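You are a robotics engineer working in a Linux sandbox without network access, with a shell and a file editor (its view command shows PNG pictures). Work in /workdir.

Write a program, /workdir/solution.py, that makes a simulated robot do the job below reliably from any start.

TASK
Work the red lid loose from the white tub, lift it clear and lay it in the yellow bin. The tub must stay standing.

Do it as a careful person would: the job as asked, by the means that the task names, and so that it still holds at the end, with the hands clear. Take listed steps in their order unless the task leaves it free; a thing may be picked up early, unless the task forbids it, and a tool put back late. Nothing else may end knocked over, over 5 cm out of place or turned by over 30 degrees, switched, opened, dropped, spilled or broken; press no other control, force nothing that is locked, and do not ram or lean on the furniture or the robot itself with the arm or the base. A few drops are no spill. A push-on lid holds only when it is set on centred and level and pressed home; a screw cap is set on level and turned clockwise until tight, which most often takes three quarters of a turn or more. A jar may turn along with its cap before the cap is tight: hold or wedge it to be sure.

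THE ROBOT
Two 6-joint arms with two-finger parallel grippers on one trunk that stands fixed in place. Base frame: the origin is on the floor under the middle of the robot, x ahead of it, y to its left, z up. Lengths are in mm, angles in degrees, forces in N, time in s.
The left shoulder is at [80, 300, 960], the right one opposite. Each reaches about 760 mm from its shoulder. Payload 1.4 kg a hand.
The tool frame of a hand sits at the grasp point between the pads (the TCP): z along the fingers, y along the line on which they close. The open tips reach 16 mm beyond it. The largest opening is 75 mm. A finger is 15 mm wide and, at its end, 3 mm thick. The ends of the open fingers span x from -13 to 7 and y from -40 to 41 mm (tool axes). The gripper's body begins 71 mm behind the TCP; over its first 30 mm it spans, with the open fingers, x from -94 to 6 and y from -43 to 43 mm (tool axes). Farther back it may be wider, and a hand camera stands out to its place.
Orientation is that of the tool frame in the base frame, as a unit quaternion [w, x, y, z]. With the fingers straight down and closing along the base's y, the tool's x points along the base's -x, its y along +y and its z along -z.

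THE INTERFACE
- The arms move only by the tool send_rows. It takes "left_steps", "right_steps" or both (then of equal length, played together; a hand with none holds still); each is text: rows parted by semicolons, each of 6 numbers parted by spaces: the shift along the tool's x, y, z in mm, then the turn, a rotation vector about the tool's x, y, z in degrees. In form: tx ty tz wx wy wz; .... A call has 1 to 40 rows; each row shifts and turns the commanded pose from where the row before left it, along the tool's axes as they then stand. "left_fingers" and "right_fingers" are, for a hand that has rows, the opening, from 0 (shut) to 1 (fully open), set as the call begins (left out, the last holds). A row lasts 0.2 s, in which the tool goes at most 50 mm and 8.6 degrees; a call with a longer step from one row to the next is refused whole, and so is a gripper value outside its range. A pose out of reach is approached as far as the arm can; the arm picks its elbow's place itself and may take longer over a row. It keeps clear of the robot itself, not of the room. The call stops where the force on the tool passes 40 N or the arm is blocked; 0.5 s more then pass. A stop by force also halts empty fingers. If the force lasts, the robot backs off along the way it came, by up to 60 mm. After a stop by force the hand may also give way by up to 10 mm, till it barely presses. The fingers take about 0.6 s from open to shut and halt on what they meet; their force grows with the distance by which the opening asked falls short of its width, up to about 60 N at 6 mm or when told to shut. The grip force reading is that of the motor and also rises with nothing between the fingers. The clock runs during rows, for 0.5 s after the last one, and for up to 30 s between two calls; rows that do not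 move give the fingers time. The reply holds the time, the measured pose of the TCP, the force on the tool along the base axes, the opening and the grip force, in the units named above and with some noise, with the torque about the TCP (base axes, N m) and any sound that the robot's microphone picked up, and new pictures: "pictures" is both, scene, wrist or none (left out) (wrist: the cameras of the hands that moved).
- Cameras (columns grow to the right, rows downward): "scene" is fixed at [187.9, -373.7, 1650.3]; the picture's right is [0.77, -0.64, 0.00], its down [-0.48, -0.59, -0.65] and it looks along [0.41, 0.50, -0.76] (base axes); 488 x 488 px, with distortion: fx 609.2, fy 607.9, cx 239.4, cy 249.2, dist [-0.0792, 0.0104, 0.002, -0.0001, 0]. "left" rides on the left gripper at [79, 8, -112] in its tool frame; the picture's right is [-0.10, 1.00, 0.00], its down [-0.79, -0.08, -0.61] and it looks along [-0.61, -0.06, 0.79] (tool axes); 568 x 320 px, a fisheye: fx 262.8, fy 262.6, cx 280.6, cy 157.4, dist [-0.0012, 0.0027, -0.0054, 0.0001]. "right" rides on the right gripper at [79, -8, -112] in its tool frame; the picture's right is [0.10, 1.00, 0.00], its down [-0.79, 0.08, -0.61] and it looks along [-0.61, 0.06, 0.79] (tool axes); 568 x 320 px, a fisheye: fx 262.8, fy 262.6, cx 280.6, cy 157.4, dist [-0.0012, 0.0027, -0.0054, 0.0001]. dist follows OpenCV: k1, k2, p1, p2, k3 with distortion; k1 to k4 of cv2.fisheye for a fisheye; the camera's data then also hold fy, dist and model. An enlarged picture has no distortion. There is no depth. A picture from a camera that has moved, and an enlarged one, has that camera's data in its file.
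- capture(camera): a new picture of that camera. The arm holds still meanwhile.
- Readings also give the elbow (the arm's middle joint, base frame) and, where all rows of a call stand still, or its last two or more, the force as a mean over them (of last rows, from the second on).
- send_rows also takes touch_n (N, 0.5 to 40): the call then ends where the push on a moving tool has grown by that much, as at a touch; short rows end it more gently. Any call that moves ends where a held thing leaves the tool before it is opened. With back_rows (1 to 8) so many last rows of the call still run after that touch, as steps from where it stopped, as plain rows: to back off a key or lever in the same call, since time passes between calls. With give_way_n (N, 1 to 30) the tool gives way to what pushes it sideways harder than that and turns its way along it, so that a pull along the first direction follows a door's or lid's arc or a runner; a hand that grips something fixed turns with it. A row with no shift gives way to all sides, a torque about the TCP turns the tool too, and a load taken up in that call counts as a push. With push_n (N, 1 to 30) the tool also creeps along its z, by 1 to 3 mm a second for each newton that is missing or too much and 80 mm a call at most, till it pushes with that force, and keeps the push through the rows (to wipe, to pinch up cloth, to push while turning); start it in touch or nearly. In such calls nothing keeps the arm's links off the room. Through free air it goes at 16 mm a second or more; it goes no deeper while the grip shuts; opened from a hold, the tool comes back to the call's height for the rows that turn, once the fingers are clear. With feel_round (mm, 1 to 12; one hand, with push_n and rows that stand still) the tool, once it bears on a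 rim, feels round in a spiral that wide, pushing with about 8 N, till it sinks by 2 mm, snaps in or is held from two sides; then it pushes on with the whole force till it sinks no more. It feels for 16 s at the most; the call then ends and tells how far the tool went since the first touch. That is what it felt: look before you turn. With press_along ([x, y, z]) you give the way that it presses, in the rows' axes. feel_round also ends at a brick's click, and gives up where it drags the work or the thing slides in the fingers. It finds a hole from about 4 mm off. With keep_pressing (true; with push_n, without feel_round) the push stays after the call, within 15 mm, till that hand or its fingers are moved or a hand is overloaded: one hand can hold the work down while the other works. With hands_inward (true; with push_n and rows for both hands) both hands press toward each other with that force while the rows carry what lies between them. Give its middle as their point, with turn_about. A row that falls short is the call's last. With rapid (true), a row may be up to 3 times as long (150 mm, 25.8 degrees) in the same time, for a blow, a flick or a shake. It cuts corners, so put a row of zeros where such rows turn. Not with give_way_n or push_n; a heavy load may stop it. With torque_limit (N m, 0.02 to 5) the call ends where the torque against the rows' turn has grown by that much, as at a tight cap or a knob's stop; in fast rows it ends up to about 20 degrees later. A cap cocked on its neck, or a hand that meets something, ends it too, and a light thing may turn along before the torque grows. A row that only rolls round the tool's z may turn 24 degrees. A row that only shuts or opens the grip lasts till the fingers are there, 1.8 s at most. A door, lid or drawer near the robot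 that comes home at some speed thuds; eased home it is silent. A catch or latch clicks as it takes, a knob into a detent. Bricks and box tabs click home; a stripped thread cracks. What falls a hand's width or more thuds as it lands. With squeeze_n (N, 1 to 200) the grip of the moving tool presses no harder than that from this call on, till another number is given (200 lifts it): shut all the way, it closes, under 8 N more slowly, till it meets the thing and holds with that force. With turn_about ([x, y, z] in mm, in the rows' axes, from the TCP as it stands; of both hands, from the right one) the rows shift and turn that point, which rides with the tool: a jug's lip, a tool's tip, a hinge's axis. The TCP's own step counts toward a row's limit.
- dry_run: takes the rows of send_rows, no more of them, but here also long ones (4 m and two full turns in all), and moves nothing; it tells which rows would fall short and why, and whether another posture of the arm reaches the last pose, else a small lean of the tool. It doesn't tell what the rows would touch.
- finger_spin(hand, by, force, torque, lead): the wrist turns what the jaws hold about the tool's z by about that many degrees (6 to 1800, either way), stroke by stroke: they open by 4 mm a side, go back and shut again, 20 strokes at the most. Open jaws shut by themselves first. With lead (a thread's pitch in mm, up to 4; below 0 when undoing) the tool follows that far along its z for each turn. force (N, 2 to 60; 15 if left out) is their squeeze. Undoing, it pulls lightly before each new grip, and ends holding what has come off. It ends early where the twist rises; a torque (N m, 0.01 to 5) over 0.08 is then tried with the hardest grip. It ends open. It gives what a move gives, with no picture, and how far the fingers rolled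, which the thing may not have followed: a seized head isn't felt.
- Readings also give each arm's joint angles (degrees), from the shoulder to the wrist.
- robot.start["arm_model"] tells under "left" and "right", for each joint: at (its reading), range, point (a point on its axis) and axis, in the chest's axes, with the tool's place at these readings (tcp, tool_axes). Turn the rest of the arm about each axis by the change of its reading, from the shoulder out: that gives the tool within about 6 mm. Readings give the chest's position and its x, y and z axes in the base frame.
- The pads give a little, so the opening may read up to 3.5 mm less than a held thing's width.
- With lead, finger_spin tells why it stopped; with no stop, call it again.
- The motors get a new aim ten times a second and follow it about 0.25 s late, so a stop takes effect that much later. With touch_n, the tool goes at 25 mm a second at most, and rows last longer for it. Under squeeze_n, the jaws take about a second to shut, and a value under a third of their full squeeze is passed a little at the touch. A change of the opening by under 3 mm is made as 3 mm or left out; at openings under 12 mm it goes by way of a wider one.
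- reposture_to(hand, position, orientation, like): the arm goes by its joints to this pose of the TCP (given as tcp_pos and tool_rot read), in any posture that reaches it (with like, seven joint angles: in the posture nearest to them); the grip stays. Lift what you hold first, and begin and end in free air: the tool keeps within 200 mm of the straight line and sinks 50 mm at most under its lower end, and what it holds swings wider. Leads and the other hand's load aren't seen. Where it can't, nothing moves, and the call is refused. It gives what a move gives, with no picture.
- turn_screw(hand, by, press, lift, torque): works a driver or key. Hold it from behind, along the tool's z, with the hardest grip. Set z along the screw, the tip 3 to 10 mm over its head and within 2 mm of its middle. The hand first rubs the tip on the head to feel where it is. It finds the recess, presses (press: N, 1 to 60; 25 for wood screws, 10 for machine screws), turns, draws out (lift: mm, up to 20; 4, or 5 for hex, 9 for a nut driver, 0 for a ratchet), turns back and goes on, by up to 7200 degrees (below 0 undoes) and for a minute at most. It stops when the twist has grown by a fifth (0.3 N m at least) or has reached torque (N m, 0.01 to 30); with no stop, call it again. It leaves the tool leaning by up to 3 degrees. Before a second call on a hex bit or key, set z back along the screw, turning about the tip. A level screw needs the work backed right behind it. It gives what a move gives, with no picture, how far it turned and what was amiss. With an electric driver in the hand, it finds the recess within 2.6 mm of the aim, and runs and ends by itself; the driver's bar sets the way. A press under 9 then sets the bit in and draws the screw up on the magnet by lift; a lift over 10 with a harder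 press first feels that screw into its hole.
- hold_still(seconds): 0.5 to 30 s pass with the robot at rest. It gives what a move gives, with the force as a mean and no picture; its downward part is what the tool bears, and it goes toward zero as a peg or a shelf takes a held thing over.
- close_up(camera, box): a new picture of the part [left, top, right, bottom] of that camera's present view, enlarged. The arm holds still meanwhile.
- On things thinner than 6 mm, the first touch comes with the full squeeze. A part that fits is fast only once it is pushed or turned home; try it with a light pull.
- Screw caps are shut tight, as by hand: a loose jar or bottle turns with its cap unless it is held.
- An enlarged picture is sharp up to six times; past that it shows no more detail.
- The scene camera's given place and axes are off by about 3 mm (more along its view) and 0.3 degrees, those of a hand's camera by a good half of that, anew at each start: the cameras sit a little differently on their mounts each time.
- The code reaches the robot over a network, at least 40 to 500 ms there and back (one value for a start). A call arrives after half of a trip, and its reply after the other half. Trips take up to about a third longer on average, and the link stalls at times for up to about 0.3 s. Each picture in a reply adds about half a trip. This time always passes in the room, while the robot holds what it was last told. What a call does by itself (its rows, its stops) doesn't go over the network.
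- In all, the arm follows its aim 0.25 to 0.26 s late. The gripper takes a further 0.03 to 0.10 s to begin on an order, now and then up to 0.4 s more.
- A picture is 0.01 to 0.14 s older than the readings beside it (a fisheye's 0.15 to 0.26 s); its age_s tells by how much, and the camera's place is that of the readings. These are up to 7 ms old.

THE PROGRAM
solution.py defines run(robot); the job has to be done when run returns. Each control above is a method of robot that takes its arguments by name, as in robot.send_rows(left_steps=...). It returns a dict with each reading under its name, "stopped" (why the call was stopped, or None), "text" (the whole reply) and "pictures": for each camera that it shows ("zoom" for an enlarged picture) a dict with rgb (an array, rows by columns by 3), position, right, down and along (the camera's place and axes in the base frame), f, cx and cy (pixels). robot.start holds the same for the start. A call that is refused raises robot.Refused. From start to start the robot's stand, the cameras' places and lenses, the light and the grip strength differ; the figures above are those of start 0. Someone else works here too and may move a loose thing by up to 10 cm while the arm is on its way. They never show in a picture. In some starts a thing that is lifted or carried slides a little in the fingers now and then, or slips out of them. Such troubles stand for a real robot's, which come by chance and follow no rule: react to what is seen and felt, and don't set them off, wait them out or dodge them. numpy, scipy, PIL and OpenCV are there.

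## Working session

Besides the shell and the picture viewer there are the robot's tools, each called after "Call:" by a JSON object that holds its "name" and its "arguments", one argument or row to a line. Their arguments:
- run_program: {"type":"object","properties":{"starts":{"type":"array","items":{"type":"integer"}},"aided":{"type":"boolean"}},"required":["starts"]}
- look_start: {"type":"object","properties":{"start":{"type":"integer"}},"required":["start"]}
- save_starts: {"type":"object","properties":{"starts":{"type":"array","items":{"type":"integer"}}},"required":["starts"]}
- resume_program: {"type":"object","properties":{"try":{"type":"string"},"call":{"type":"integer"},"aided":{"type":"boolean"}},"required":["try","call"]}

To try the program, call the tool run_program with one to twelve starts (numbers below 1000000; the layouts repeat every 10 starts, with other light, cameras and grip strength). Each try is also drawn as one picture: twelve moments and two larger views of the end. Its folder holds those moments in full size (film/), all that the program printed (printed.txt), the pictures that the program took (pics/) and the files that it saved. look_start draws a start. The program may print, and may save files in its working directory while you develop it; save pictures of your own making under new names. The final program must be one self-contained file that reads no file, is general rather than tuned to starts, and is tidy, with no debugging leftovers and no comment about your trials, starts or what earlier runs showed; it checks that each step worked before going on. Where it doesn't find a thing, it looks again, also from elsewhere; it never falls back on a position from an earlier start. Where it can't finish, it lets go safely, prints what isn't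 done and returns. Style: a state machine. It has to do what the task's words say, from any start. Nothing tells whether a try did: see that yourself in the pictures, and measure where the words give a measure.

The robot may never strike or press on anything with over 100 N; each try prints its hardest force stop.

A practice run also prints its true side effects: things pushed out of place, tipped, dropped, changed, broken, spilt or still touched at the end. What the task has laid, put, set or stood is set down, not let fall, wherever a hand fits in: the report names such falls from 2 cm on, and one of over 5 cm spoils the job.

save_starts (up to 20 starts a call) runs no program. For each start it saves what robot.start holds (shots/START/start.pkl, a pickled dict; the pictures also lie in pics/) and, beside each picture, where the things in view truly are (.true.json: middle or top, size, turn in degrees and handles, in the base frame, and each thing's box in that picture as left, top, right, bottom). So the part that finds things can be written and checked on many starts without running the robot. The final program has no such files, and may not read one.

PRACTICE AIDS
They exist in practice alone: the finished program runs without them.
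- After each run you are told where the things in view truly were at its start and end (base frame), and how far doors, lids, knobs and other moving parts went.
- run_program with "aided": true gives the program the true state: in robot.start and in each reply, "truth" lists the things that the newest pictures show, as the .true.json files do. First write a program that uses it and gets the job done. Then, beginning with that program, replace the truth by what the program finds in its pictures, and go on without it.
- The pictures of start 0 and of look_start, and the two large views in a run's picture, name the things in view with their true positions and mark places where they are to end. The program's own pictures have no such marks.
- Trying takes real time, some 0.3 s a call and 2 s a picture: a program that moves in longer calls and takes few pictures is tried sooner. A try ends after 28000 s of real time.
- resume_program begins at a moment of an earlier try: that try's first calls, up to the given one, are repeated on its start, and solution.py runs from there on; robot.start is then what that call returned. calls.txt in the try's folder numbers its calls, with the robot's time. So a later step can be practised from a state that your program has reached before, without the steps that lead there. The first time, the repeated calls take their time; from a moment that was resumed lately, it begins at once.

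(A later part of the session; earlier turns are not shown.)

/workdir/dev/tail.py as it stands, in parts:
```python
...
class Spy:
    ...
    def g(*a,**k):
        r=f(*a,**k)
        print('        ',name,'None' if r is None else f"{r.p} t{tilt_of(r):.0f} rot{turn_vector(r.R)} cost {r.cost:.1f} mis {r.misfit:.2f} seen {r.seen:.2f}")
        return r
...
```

```bash
cd /workdir; python3 dev/goes.py 045 | grep -v pinch | tr '\n' ' ' | sed 's/045_/\n/g; s/  */ /g'; echo; cat > dev/slides.py <<'EOF'
import sys,re,glob
for run in sys.argv[1:]:
  for d in sorted(glob.glob(f'/workdir/runs/{run}*')):
    o=[];who=None;last=None
    for l in open(d+'/log.txt'):
        m=re.match(r'\[(\d+)\] \d+s (\S+) r .* a\[([^]]*)\].* w(\S+) g(\S+)',l)
        if m: n,who,pitch,w=m[1],m[2],float(m[3].split()[1]),m[4]
        m=re.search(r' T .*lid \[[^]]*\] t(\d+) y(\S+)',l)
        if m and who and re.search('draw_aside|lift|carry|creep<lay',who) and 'grip' not in who:
            rel=int(m[1])-pitch
            if last is None or abs(rel-last)>2.5: o.append(f"{n}:{who.split('<')[-1]} {rel:.0f} w{w}"); last=rel
    print(d.split('/')[-1],' | '.join(o))
EOF
python3 dev/slides.py 038 045
```

```text
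start16 go@48 POP w13 N11.7 e74 z 13 13 | tub 0 1 | moved [-2. -3.] 
start22 go@43 POP w17 N11.5 e74 z 13 13 13 | tub 0 1 0 | moved [ 0. -3.] 
start26 go@44 no w30 N12.3 e77 z 17 17 19 19 20 20 | tub 2 0 2 1 3 4 | moved [-1. -2.] go@103 POP w13 N12.4 e73 z 19 19 | tub 2 1 | moved [-1. -4.] 
start27 go@40 no w30 N11.6 e70 z 14 16 16 17 17 17 | tub 1 1 1 2 3 5 | moved [ 1. -2.] go@97 no w30 N11.8 e70 z 17 18 20 20 20 21 | tub 2 1 1 1 3 4 | moved [ 1. -1.] go@159 POP w26 N11.7 e68 z 15 15 17 17 18 | tub 1 1 1 1 3 | moved [-1. -3.] 
start28 go@45 POP w13 N11.5 e58 z 15 15 | tub 0 0 | moved [ 0. -1.] 
start29 go@44 POP w12 N11.6 e64 z 14 14 | tub 1 0 | moved [ 0. -2.] 
start30 go@40 POP w18 N11.6 e56 z 16 16 16 | tub 1 1 0 | moved [ 0. -2.] 
start31 go@47 POP w17 N12.1 e63 z 16 15 15 | tub 0 0 1 | moved [ 0. -2.] 
start32 go@44 POP w13 N11.0 e72 z 16 14 | tub 0 0 | moved [-1. -1.] 
start33 go@46 POP w8 N12.7 e69 z 17 | tub 1 | moved [-1. -3.] 
start34 go@42 POP w13 N11.2 e61 z 14 15 | tub 0 2 | moved [ 0. -2.] 
start35 go@42 POP w31 N11.4 e62 z 14 14 16 16 18 18 | tub 2 1 2 2 4 3 | moved [ 1. -3.] 
038_start14 42:draw_aside 1 w9.9 | 65:carry 6 w9.0
038_start15 45:draw_aside 0 w10.0
038_start16 
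038_start17 46:draw_aside 1 w10.0
038_start18 49:draw_aside 1 w9.9 | 92:lay -63 w48.3
038_start19 48:draw_aside 1 w9.9
038_start20 49:draw_aside 2 w10.1
038_start21 161:draw_aside 1 w9.9
038_start22 107:draw_aside 4 w9.9
038_start23 49:draw_aside 1 w9.9 | 88:lay -63 w48.6
038_start24 41:draw_aside 0 w9.8 | 61:lift 3 w9.1
038_start25 48:draw_aside 2 w9.9
045_start16 57:draw_aside 0 w9.8 | 100:lay -63 w48.0
045_start22 53:draw_aside 1 w9.9 | 59:draw_aside 5 w11.0 | 61:draw_aside 2 w9.9
045_start26 112:draw_aside 0 w9.9
045_start27 171:draw_aside 0 w9.9 | 204:lay 3 w9.2 | 211:lay -63 w48.5
045_start28 54:draw_aside 1 w9.9
045_start29 53:draw_aside 0 w9.9
045_start30 50:draw_aside 1 w9.9
045_start31 57:draw_aside 1 w9.9
045_start32 53:draw_aside 1 w9.9
045_start33 55:draw_aside 0 w9.8 | 93:lay -64 w48.3
045_start34 51:draw_aside 1 w9.8
045_start35 55:draw_aside 2 w9.9
```

```bash
cd /workdir && wc -l src/*.py && cat src/p1_geo.py src/p2_see.py
```

```text
   93 src/p1_geo.py
  210 src/p2_see.py
  200 src/p3_arm.py
  111 src/p4_plan.py
  351 src/p5_job.py
  965 total
"""Pries the red lid off the white tub and lays it in the yellow bin.

One hand pinches the lid's rim.  The other presses its lower fingertip against
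the far side of the tub and opens, so that its upper finger levers the rim up.
Lengths are in mm, angles in degrees, forces in N.
"""
import itertools
from collections import namedtuple

import cv2
import numpy as np
from scipy.optimize import least_squares
from scipy.spatial.transform import Rotation

LID_RADIUS, LID_THICKNESS = 71.0, 10.3
TUB_TOP_RADIUS, TUB_FOOT_RADIUS, TUB_HEIGHT = 64.5, 57.0, 100.0
LID_HEIGHT = 97.5                    # of the seated lid's middle above the table
BIN_LENGTH, BIN_WIDTH, BIN_HEIGHT, BIN_FLOOR = 250.0, 190.0, 80.0, 3.5
FULL_OPENING = 75.0
UP = np.array([0.0, 0.0, 1.0])


# ---------------------------------------------------------------- geometry

Pose = namedtuple("Pose", "p R")


def norm(v):
    return float(np.linalg.norm(v))


def unit(v):
    return v / np.linalg.norm(v, axis=-1, keepdims=True)


def bearing(angle):
    """The level unit vector at this angle from the base's x axis."""
    return np.array([np.cos(np.radians(angle)), np.sin(np.radians(angle)), 0.0])


def turn(vector):
    """The rotation matrix of a rotation vector in degrees."""
    return Rotation.from_rotvec(vector, degrees=True).as_matrix()


def turn_vector(matrix):
    return Rotation.from_matrix(matrix).as_rotvec(degrees=True)


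def hand_axes(heading, pitch, roll):
    """Tool axes for fingers that point along a heading, pitched downward."""
    z = bearing(heading) * np.cos(np.radians(pitch)) - UP * np.sin(np.radians(pitch))
    y = bearing(heading + 90)
    return np.column_stack([np.cross(y, z), y, z]) @ turn([0, 0, roll])


def hand_angles(axes):
    """Heading, pitch and roll of these tool axes."""
    z = axes[:, 2]
    pitch = np.degrees(np.arcsin(np.clip(-z[2], -1, 1)))
    heading = np.degrees(np.arctan2(z[1], z[0])) if pitch < 85 else 0.0
    rest = hand_axes(heading, pitch, 0).T @ axes
    return np.array([heading, pitch, np.degrees(np.arctan2(rest[1, 0], rest[0, 0]))])


def within(frame, pose):
    """The pose in the frame's own axes."""
    return Pose((pose.p - frame.p) @ frame.R, frame.R.T @ pose.R)


def carried(frame, pose):
    """The reverse of within."""
    return Pose(frame.p + frame.R @ pose.p, frame.R @ pose.R)


def shifted(pose, by):
    return Pose(pose.p + by, pose.R)


def tilt_of(pose):
    return float(np.degrees(np.arccos(min(1.0, abs(pose.R[2, 2])))))


def ring(radius, height, count=72):
    angles = np.linspace(0, 2 * np.pi, count, endpoint=False)
    return np.column_stack([radius * np.cos(angles), radius * np.sin(angles), np.full(count, height)])


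def rounded_ring(length, width, radius, height):
    points = ring(radius, height, 32) @ turn([0, 0, 5.625]).T
    points[:, :2] += np.sign(points[:, :2]) * (np.array([length, width]) / 2 - radius)
    return points


# ------------------------------------------------------------------ vision

# A thing's coloured area takes in the hull of its core and stays within that of its whole.
Shape = namedtuple("Shape", "core whole")
Fit = namedtuple("Fit", "p R cost misfit seen")

LID_EDGES = np.vstack([ring(LID_RADIUS, -LID_THICKNESS / 2), ring(LID_RADIUS, LID_THICKNESS / 2)])
BIN_RIM = np.vstack([rounded_ring(BIN_LENGTH, BIN_WIDTH, 21, BIN_HEIGHT - drop) for drop in (0, 3)])
LID_IN_HAND = turn([90, 0, 0])       # the axes of a pinched lid in those of the hand
LID_SHAPE = Shape(LID_EDGES, LID_EDGES)
BIN_SHAPE = Shape(BIN_RIM, np.vstack([BIN_RIM, rounded_ring(BIN_LENGTH - 20, BIN_WIDTH - 20, 14, 0)]))


def despeckle(mask):
    return cv2.morphologyEx(mask.astype(np.uint8), cv2.MORPH_OPEN, np.ones((3, 3), np.uint8))


def vivid_parts(mask, strength):
    """The mask without its paler pieces, which are reflections."""
    count, labels, stats, _ = cv2.connectedComponentsWithStats(despeckle(mask))
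    levels = np.array([np.percentile(strength[labels == k], 85) if k and stats[k, cv2.CC_STAT_AREA] >= 40 else 0
                       for k in range(count)])
    return (levels > max(0.45, 0.8 * levels.max()))[labels]


class View:
    """A picture with its camera model and its red and yellow areas."""

    def __init__(self, picture):
        self.position = np.array(picture["position"], float)
        axes = np.array([picture["right"], picture["down"], picture["along"]], float)
        self.axes = Rotation.from_matrix(axes).as_matrix()
        self.f = float(picture["f"])
        self.matrix = np.array([[self.f, 0, picture["cx"]],
                                [0, picture.get("fy", self.f), picture["cy"]], [0, 0, 1]])
        self.fisheye = picture.get("model") == "fisheye"
        self.dist = np.array(picture.get("dist", np.zeros(5)), float)
        self.rgb = cv2.GaussianBlur(np.asarray(picture["rgb"], np.float32), (0, 0), 0.7)
        self.height, self.width = self.rgb.shape[:2]
        r, g, b = np.moveaxis(self.rgb, 2, 0)
        low = np.minimum(r, g)
        excess = r - np.maximum(g, b)
        self.red = vivid_parts((excess > 0.33 * r + 4) & (g - b < 0.25 * (r - b)) & (r > 28), excess / (r + 8))
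        self.yellow = (low - b > 0.5 * low + 4) & (g - b > 0.45 * (r - b)) & (r > 0.95 * g) & (r > 35)

    def turn_about(self, point, rotation):
        self.position = point + rotation @ (self.position - point)
        self.axes = self.axes @ rotation.T

    def rays(self, pixels):
        pixels = np.asarray(pixels, float).reshape(-1, 1, 2)
        flat = (cv2.fisheye if self.fisheye else cv2).undistortPoints(pixels, self.matrix, self.dist)
        return unit(np.column_stack([flat.reshape(-1, 2), np.ones(len(pixels))])) @ self.axes

    def pixels(self, points):
        local = (np.reshape(points, (-1, 3)) - self.position) @ self.axes.T
        local[:, 2] = np.maximum(local[:, 2], 1e-3)
        project = (cv2.fisheye if self.fisheye else cv2).projectPoints
        return project(local[None], np.zeros(3), np.zeros(3), self.matrix, self.dist)[0].reshape(-1, 2)

    def shows(self, pixels, margin=3):
        inside = np.all((pixels >= margin) & (pixels < [self.width - margin, self.height - margin]), axis=1)
        if self.fisheye:
            inside &= np.linalg.norm(pixels - self.matrix[:2, 2], axis=1) < self.width / 2 - 12
        return inside

    def area_of(self, points):
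        """The mask of the picture that the hull of these points takes up."""
        mask = np.zeros((self.height, self.width), np.uint8)
        corners = np.clip(self.pixels(points), -1e4, 1e4).round().astype(np.int32)
        cv2.fillConvexPoly(mask, cv2.convexHull(corners), 1)
        return mask > 0


def patches(mask, least=60):
    """The separate things in a colour mask, largest first; close pieces count as one."""
    count, labels, stats, _ = cv2.connectedComponentsWithStats(despeckle(mask))
    areas = np.r_[0, stats[1:, cv2.CC_STAT_AREA]]
    clean = ((areas >= max(least, 0.03 * areas.max()))[labels]).astype(np.uint8)
    reach = 2 * int(0.15 * np.sqrt(areas.max())) + 1
    count, labels = cv2.connectedComponents(cv2.dilate(clean, np.ones((reach, reach), np.uint8)))
    found = [(labels == k) & (clean > 0) for k in range(1, count)]
    return sorted(found, key=np.count_nonzero, reverse=True)[:3]


def hull_distances(points, corners):
    """How far the points lie outside the convex hull of the corners (below 0: inside)."""
    hull = corners[cv2.convexHull(corners.astype(np.float32), returnPoints=False)[:, 0]]
    sides = np.roll(hull, -1, axis=0) - hull
    normals = unit(np.column_stack([sides[:, 1], -sides[:, 0]]))
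    return np.max(points @ normals.T - np.sum(hull * normals, axis=1), axis=1)


def hull_area(points):
    return max(1.0, cv2.contourArea(cv2.convexHull(points.astype(np.float32))))


class Outline:
    """The outer edge of a patch, in a plane that faces the camera."""

    def __init__(self, view, patch):
        self.view = view
        contours, _ = cv2.findContours(patch.astype(np.uint8), cv2.RETR_EXTERNAL, cv2.CHAIN_APPROX_NONE)
        pixels = np.vstack(contours).reshape(-1, 2)
        rays = view.rays(pixels)
        self.middle = unit(rays.mean(axis=0))
        across = unit(np.cross(view.axes[1], self.middle))
        self.basis = np.array([across, np.cross(self.middle, across), self.middle])
        edge = self.flatten(rays)
        self.area = hull_area(edge)
        self.span = float(np.max(np.linalg.norm(edge - edge.mean(axis=0), axis=1))) / view.f
        edge = edge[(hull_distances(edge, edge) > -2.5) & view.shows(pixels)]
        self.edge = edge[::max(1, len(edge) // 150)]

    def flatten(self, directions):
        local = directions @ self.basis.T
        return self.view.f * local[:, :2] / np.maximum(local[:, 2:], 0.2 * np.linalg.norm(local, axis=1)[:, None])

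    def image_of(self, points, pose):
        return self.flatten(pose.p + points @ pose.R.T - self.view.position)

    def errors(self, shape, pose, blur):
        """By how many pixels each edge point lies outside the whole or inside the core."""
        whole, core = (hull_distances(self.edge, self.image_of(points, pose)) + 0.5 - 0.3 * blur
                       for points in (shape.whole, shape.core))
        return np.maximum(whole, 0) + np.minimum(core, 0)

    def fit(self, shape, guess, shift_spread, turn_spread):
        """The pose near the guess in which the shape has this outline.

        Parts of the outline may belong to something in front, so edge points
        inside the shape count for less than those outside it.
        """
        spread = np.r_[shift_spread, turn_spread].astype(float)
        weight = np.sqrt(40 / len(self.edge))

        def placed(x):
            return Pose(guess.p + x[:3] * spread[:3], turn(x[3:6] * spread[3:]) @ guess.R)

        def residuals(x, scale):
            e = self.errors(shape, placed(x), x[6]) / scale
            cost = np.where(e < 0, np.log1p(e ** 2), 2 * (np.sqrt(1 + e ** 2) - 1))
            return np.r_[weight * np.sign(e) * np.sqrt(cost), x]

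        x = np.zeros(7)
        for scale in (4.0, 1.0):
            result = least_squares(residuals, x, args=(scale,), xtol=1e-4, ftol=1e-4, max_nfev=40)
            x = result.x
        pose = placed(x)
        return Fit(*pose, result.cost, float(np.percentile(np.abs(self.errors(shape, pose, x[6])), 35)),
                   self.area / hull_area(self.image_of(shape.whole, pose)))


def best_fit(view, candidates, shape, guesses_for, least_seen):
    """The best believable fit of the shape to one of the patches; None if there is none, or two alike."""
    fits = []
    for patch in filter(np.any, candidates):
        outline = Outline(view, patch)
        if len(outline.edge) >= 25:
            fits += [outline.fit(shape, *guess) for guess in guesses_for(outline)]
    fits = sorted((fit for fit in fits if fit.misfit < 1.0 and least_seen < fit.seen < 1.3), key=lambda fit: fit.cost)
    if not fits or any(norm(fit.p - fits[0].p) > 20 and fit.cost < 1.3 * fits[0].cost + 2 for fit in fits):
        return None
    return fits[0]


def find_lid(view, tilt_spread=1.0):
    """The lid, wherever it is in the picture."""
    def guesses(outline):
        middle = view.position + outline.middle * LID_RADIUS / outline.span
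        return [(Pose(middle, np.eye(3)), [80] * 3, [tilt_spread, tilt_spread, 0])]
    return best_fit(view, patches(view.red), LID_SHAPE, guesses, 0.55)


def track_lid(view, expected, shift_spread, tilt_spread):
    """The lid, near where it is expected."""
    guess = (expected, [shift_spread] * 3, [tilt_spread, tilt_spread, 0])
    around = view.area_of(expected.p + LID_EDGES * [1.4, 1.4, 6] @ expected.R.T)
    return best_fit(view, [view.red & around], LID_SHAPE, lambda outline: [guess], 0.12)


def find_held_lid(view, hand, middle):
    """The lid in a hand's fingers, where its middle would be here if it did not droop."""
    level = Pose(hand.p, hand.R @ LID_IN_HAND)
    outward = middle @ LID_IN_HAND
    axis = level.R @ unit(np.cross(UP, outward))
    edges = LID_EDGES + outward
    guesses = [(Pose(hand.p, turn(droop * axis) @ level.R), [4] * 3, [4, 4, 0]) for droop in (0, 7, 14, 21)]
    around = view.area_of(hand.p + (LID_EDGES * [1.4, 1.4, 15] + outward) @ level.R.T)
    fit = best_fit(view, [view.red & around], Shape(edges, edges), lambda outline: guesses, 0.12)
    return fit and fit._replace(p=fit.p + fit.R @ outward)


def find_bin(view, table, tilt_spread=0.0):
    """The bin, standing on a table of this height, with its length pointing away from the robot."""
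    def guesses(outline):
        middle = view.position + outline.middle * (table + 50 - view.position[2]) / min(outline.middle[2], -0.1)
        spreads = [100, 100, 2], [tilt_spread, tilt_spread, 60]
        return [(Pose(middle - UP * 50, turn([0, 0, yaw])), *spreads) for yaw in (0, 45, -45, 90)]
    fit = best_fit(view, patches(view.yellow), BIN_SHAPE, guesses, 0.35)
    return fit._replace(R=fit.R @ turn([0, 0, 180])) if fit and fit.R[0, 0] < 0 else fit


def has_moved(view, mask, shape, pose):
    """Whether a thing's colour now shows beside the place where it was."""
    points = pose.p + shape.whole @ pose.R.T
    place = cv2.dilate(view.area_of(points).astype(np.uint8), np.ones((5, 5), np.uint8)) > 0
    around = view.area_of(points[:, None] + ring(110, 0, 8))
    return np.count_nonzero(despeckle(mask & around & ~place)) > 0.04 * np.count_nonzero(place)
```

```bash
cd /workdir && cat src/p3_arm.py src/p4_plan.py
```

```text
# ------------------------------------------------------------------ motion

JOINTS = [0, 1, 3, 4, 5, 6]          # the third entry of the readings is no joint
ELBOW = 2                            # among these; it reads 0 when straight
STIFFNESS = np.array([80.0, 80.0, 80.0, 10.0, 10.0, 10.0])    # N m per radian
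MOST_LAG = np.array([9.0, 9.0, 9.0, 11.0, 11.0, 11.0])        # of a pushing joint behind its command
# The least by which its command must lead a joint to turn it forward, or back, against friction.
LEAD_FORWARD = np.array([0.15, 0.65, 0.3, 0.3, 0.15, 0.2])
LEAD_BACK = np.array([-0.25, -0.8, -0.5, -0.7, -0.3, -0.25])


class Trouble(Exception):
    """A step did not work out; the hands let go and the job is taken up afresh."""


def path(start, end, count):
    """Poses along a straight line, with heading, pitch and roll changing evenly."""
    first, last = hand_angles(start.R), hand_angles(end.R)
    shares = np.arange(1, count) / count
    return [Pose(start.p + s * (end.p - start.p), hand_axes(*(first + s * (last - first))))
            for s in shares] + [end]


def rows_text(poses):
    rows = [np.r_[a.R.T @ (b.p - a.p), turn_vector(a.R.T @ b.R)] for a, b in zip(poses, poses[1:])]
    return "; ".join(" ".join(f"{value:.3f}" for value in row) for row in rows)


class Arm:
    """One arm: its kinematics, its readings and the pose it was last told."""

    def __init__(self, name, start):
        model = start["arm_model"][name]
        chest, chest_axes = np.array(start["chest position"]), np.array(start["chest axes"])
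        self.name = name
        self.side = 1 if name == "left" else -1
        self.zero = np.array(model["at"])[JOINTS]
        self.low, self.high = np.array(model["range"])[JOINTS].T
        self.pivots = chest + np.array(model["point"])[JOINTS] @ chest_axes
        self.axles = unit(np.array(model["axis"])[JOINTS] @ chest_axes)
        self.tool = Pose(chest + np.array(model["tcp"]) @ chest_axes,
                         Rotation.from_matrix((np.array(model["tool_axes"]) @ chest_axes).T).as_matrix())
        self.skew = np.eye(3)        # the axes that are read, in the hand's true axes
        self.read(start)
        self.command = self.reading
        self.adrift = False          # whether a stop has left the command unknown

    def read(self, reply):
        if self.name + "_tcp_pos" in reply:
            w, x, y, z = reply[self.name + "_tool_rot"]
            self.reading = Pose(np.array(reply[self.name + "_tcp_pos"], float),
                                Rotation.from_quat([x, y, z, w]).as_matrix())
            self.joints = np.array(reply[self.name + "_joint angles"], float)[JOINTS]
            self.width = reply[self.name + "_width"]

    @property
    def pose(self):
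        return Pose(self.reading.p, self.reading.R @ self.skew.T)

    def forward(self, joints):
        """The tool's pose and its Jacobian (m and radians) at these joint angles."""
        R, shift, axles, pivots = np.eye(3), np.zeros(3), [], []
        for axle, pivot, angle in zip(self.axles, self.pivots, np.radians(joints - self.zero)):
            axles.append(R @ axle)
            pivots.append(R @ pivot + shift)
            R = R @ cv2.Rodrigues(axle * angle)[0]
            shift = pivots[-1] - R @ pivot
        p = R @ self.tool.p + shift
        return Pose(p, R @ self.tool.R), np.hstack([np.cross(axles, p - np.array(pivots)) / 1000, axles]).T

    def inverse(self, pose, joints):
        """The joint angles that come nearest to the pose from the given ones, and whether they reach it."""
        low, high = self.low + 1, self.high - 1
        for _ in range(30):
            at, jacobian = self.forward(joints)
            error = np.r_[(pose.p - at.p) / 1000, 0.1 * np.radians(turn_vector(pose.R @ at.R.T))]
            if norm(error) < 1e-4:
                return joints, True
            jacobian[3:] *= 0.1
            step = np.linalg.lstsq(jacobian, error, rcond=1e-3)[0]
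            jacobian[:, ((joints <= low) & (step < 0)) | ((joints >= high) & (step > 0))] = 0
            step = np.degrees(np.linalg.solve(jacobian.T @ jacobian + 2e-5 * np.eye(6), jacobian.T @ error))
            joints = np.clip(joints + step * min(1, 20 / max(np.abs(step).max(), 1)), low, high)
        return joints, False

    def within_reach(self, poses):
        """The poses, with each one that is out of reach replaced by the nearest that is not."""
        joints, reachable = self.joints, []
        for pose in poses:
            joints, reached = self.inverse(pose, joints)
            reachable.append(pose if reached else self.forward(joints)[0])
        return reachable

    def flex(self, joints, force):
        """By how much the command must lead the soft joints to push with this force at the fingertips."""
        at, jacobian = self.forward(joints)
        wrench = np.r_[force, np.cross(at.R[:, 2] * 0.016, force)]
        return np.degrees(jacobian.T @ wrench / STIFFNESS)

    def aim(self, pose):
        """The command for a true pose."""
        return Pose(pose.p, pose.R @ self.skew)

    def aim_ahead(self, pose):
        """The same, led by as much as each joint is going to trail its command."""
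        jacobian = self.forward(self.joints)[1]

        def turns_to(goal):
            gap = np.r_[(goal.p - self.reading.p) / 1000, np.radians(turn_vector(goal.R @ self.reading.R.T))]
            return np.degrees(np.linalg.lstsq(jacobian, gap, rcond=5e-3)[0])

        goal = self.aim(pose)
        lead, way = np.clip(turns_to(self.command), -3, 3), turns_to(goal)
        needed = np.where(way > 0, np.maximum(lead, LEAD_FORWARD), np.minimum(lead, LEAD_BACK))
        ahead = jacobian @ np.radians(lead + (needed - lead) * np.minimum(1, np.abs(way) / 0.12))
        return Pose(goal.p + 1000 * ahead[:3], turn(np.degrees(ahead[3:])) @ goal.R)


class Rig:
    """The robot's calls, in terms of poses."""

    def __init__(self, robot):
        self.robot = robot
        self.left, self.right = Arm("left", robot.start), Arm("right", robot.start)
        self.arms = (self.left, self.right)
        self.popped = False

    def note(self, reply):
        for arm in self.arms:
            arm.read(reply)
        self.popped |= any(line.startswith("heard") and "pop" in line for line in reply["text"].splitlines())
        return reply

    def send(self, commands, step=30.0, swing=6.0, wait=0, widths=None, **options):
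        """Runs the arms to these commands, by at most step mm and swing degrees a row."""
        count = 1
        for arm, goal in commands.items():
            angles = norm(hand_angles(goal.R) - hand_angles(arm.command.R))
            count = max(count, int(np.ceil(max(norm(goal.p - arm.command.p) / step, angles / swing))))
        poses = {arm: arm.within_reach(path(arm.command, goal, count)) for arm, goal in commands.items()}
        poses = {arm: line + line[-1:] * wait for arm, line in poses.items()}
        options.update({arm.name + "_fingers": width / FULL_OPENING for arm, width in (widths or {}).items()})
        for first in range(0, count + wait, 40):
            for arm in commands:
                part = poses[arm][first:first + 40]
                options[arm.name + "_steps"] = rows_text([arm.command] + part)
                arm.command = part[-1]
            reply = self.note(self.robot.send_rows(**options))
            if reply["stopped"] or "out of reach" in reply["text"]:
                for arm in commands:
                    arm.command, arm.adrift = arm.reading, True
                raise Trouble(f"a move ended early ({reply['stopped'] or 'out of reach'})")

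    def move(self, poses, **options):
        self.send({arm: arm.aim(pose) for arm, pose in poses.items()}, **options)

    def creep(self, arm, pose, stride=6.0, tolerance=1.2, corrections=5):
        """Goes to the pose in short moves, each making up for the lag of the one before."""
        start = arm.pose
        for waypoint in path(start, pose, max(1, int(np.ceil(norm(pose.p - start.p) / stride)))):
            self.send({arm: arm.aim_ahead(waypoint)}, step=max(4.0, stride / 2), swing=3)
        for _ in range(corrections):
            if norm((pose.p - arm.pose.p) / tolerance) < 1:
                break
            self.send({arm: arm.aim_ahead(pose)}, step=4, swing=3)

    def regain(self, arm):
        """Makes the command known again after a stop; the hand must be in free air."""
        if arm.adrift:
            goal, joints = arm.reading, np.insert(arm.joints, 2, 0)
            self.note(self.robot.reposture_to(hand=arm.name, position=goal.p.tolist(), like=joints.tolist(),
                                              orientation=np.roll(Rotation.from_matrix(goal.R).as_quat(), 1).tolist()))
            arm.command, arm.adrift = goal, False

    def grip(self, arm, width, wait=3, **options):
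        self.send({arm: arm.command}, widths={arm: width}, wait=wait, **options)

    def brace(self, rests, forces):
        """Makes each arm push with its force from its rest (joint angles and pose).

        The forces are scaled down where a joint would trail its command by more than it may.
        """
        flexes = {arm: arm.flex(rests[arm][0], force) for arm, force in forces.items()}
        excess = max(1, *(np.max(np.abs(flex) / MOST_LAG) for flex in flexes.values()))
        commands = {}
        for arm, flex in flexes.items():
            joints, rest = rests[arm]
            slack, taut = arm.forward(joints)[0], arm.forward(joints + flex / excess)[0]
            commands[arm] = Pose(rest.p + taut.p - slack.p, taut.R @ slack.R.T @ rest.R)
        self.send(commands, step=5, swing=1.8, wait=1)

    def hand_view(self, arm):
        view = View(self.note(self.robot.capture(camera=arm.name))["pictures"][arm.name])
        view.turn_about(arm.reading.p, arm.pose.R @ arm.reading.R.T)
        return view

    def scene_view(self):
        return View(self.note(self.robot.capture(camera="scene"))["pictures"]["scene"])


# ---------------------------------------------------------------- planning

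PINCH_OPENING, WIDE_OPENING = 32.0, 50.0
OVERHANG = 30.0                      # by which the loose lid is drawn aside
RESTING_RISE = 8.0                   # of a lid that lies level on the tub's rim above a seated one
DEEP_HOLD = np.array([-28.0, 0.0, 58.0])     # the lid's middle in the hand's axes, for carrying
PRY_DEPTH = 15.5                     # of the prying tips below the lid's middle
PRY_SLANT = 38.0                     # between the prying fingers and the wall's normal
PRY_ROLLS = (-102.0, -100.5, -104.0)         # just past upright, so that the lower finger alone bears on the wall
BRACING_FORCE, PRY_FORCE = 11.0, 14.0        # friction in the bracing arm takes up the difference


def hand_balls(arm):
    """Balls (x, y, z, radius in tool axes) that stand for the fingers' roots, hand, wrist and camera."""
    balls = [(x, y, z, 12) for x in (-82, -57, -31, -6) for y in (-31, 31) for z in (-81, -93)]
    balls += [(x, y, z, 10) for y in (-22, 22) for x, z in ((-3, -35), (-25, -35), (-3, -58), (-45, -58))]
    balls += [(-44, 0, z, 36) for z in (-125, -165, -205, -245)]
    balls += [(x, 8 * arm.side, -112, r) for x, r in ((20, 8), (45, 8), (79, 16))]
    return np.array(balls, float)


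def clearance(arm, pose, bin_pose):
    """The least gap between the hand and the table or the bin, which is taken as a solid block."""
    balls = hand_balls(arm)
    local = (pose.p + balls[:, :3] @ pose.R.T - bin_pose.p) @ bin_pose.R
    outside = np.abs(local[:, :2]) - (np.array([BIN_LENGTH, BIN_WIDTH]) / 2 - 20)
    beside = np.linalg.norm(np.maximum(outside, 0), axis=1) - 20
    above = local[:, 2] - BIN_HEIGHT
    gaps = np.where((beside > 0) & (above > 0), np.hypot(beside, above), np.maximum(beside, above))
    return float(np.min(np.minimum(gaps, local[:, 2]) - balls[:, 3]))


def postures(arm, poses):
    """The joint angles for these poses, one after the other; None if one is out of reach."""
    heading, pitch, roll = hand_angles(poses[0].R)
    joints = np.array([0, 60, 80, pitch - 60, 90 + arm.side * heading, -arm.side * roll], float)
    visited = []
    for pose in poses:
        joints, reached = arm.inverse(arm.aim(pose), joints)
        if not reached:
            return None
        visited.append(joints)
    return np.array(visited)


class Approach(namedtuple("Approach", "heading pitch roll inward depth")):
    """How a hand meets the tub: its angles, the bearing from its tips to the tub's axis,
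    and the depth of its tips below the lid's middle."""

    @property
    def axes(self):
        return hand_axes(self.heading, self.pitch, self.roll)

    @property
    def corner(self):
        """The corner of the fingertips that comes first to the tub's wall, in tool axes."""
        return np.array([6.0 if self.axes[:, 0] @ bearing(self.inward) > 0 else -4.0, 0.0, 16.0])

    def at(self, lid, gap, rise=0.0):
        """The hand's pose with its tips this far from the tub's wall."""
        tips = lid - bearing(self.inward) * (TUB_TOP_RADIUS - 1.2 + gap) + UP * (rise - self.depth)
        return Pose(tips - self.axes @ self.corner, self.axes)

    def lookout(self, lid):
        """A pose from which the hand's camera sees the whole lid from a little above."""
        axes = hand_axes(self.heading, 4, 90 * np.sign(self.roll))
        return Pose(lid - bearing(self.heading) * 122 + axes[:, 0] * 20 + UP * 42, axes)

    def strain(self, arm, lid, bin_pose):
        """How ill the approach suits this arm and place; infinite where it won't do."""
        poses = [self.lookout(lid), self.at(lid, 20), self.at(lid, -5)]
        gap = min(clearance(arm, pose, bin_pose) for pose in poses)
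        joints = postures(arm, poses) if gap >= 4 else None
        if joints is None:
            return np.inf
        bend = joints[:, ELBOW].min()
        joints = np.vstack([joints, joints[-1] + arm.flex(joints[-1], bearing(self.inward) * BRACING_FORCE)])
        room = np.min(np.minimum(joints - arm.low, arm.high - joints))
        if room < 2 or bend < 30:
            return np.inf
        return 0.3 * max(0, 10 - room) ** 2 + 0.05 * max(0, 22 - gap) ** 2 + 0.02 * max(0, 70 - bend) ** 2


def pinch_choices():
    """Level approaches for the hand that takes the rim, each with a cost."""
    for heading, slant in itertools.product(range(10, 61, 5), range(15, 41, 5)):
        yield Approach(heading, 0, -90, heading + slant, 0.0), 0.02 * (slant - 20) ** 2


def pry_choices():
    """Level approaches for the prying hand, each with a cost."""
    for heading in range(-85, -34, 5):
        yield Approach(heading, 0, PRY_ROLLS[0], heading - PRY_SLANT, PRY_DEPTH), 0.0


def workable(arm, choices, lid, bin_pose):
    rated = [(approach, cost + approach.strain(arm, lid, bin_pose)) for approach, cost in choices]
    return [(approach, cost) for approach, cost in rated if cost < np.inf]


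def best_pair(pinches, pries):
    """The cheapest pinch and pry that face each other across the tub, or None."""
    best, least = None, np.inf
    for (pinch, a), (pry, b) in itertools.product(pinches, pries):
        askew = abs(pry.inward + 180 - pinch.inward)
        cost = a + b + 0.06 * askew ** 2
        if askew <= 60 and cost < least:
            best, least = (pinch, pry), cost
    return best
```

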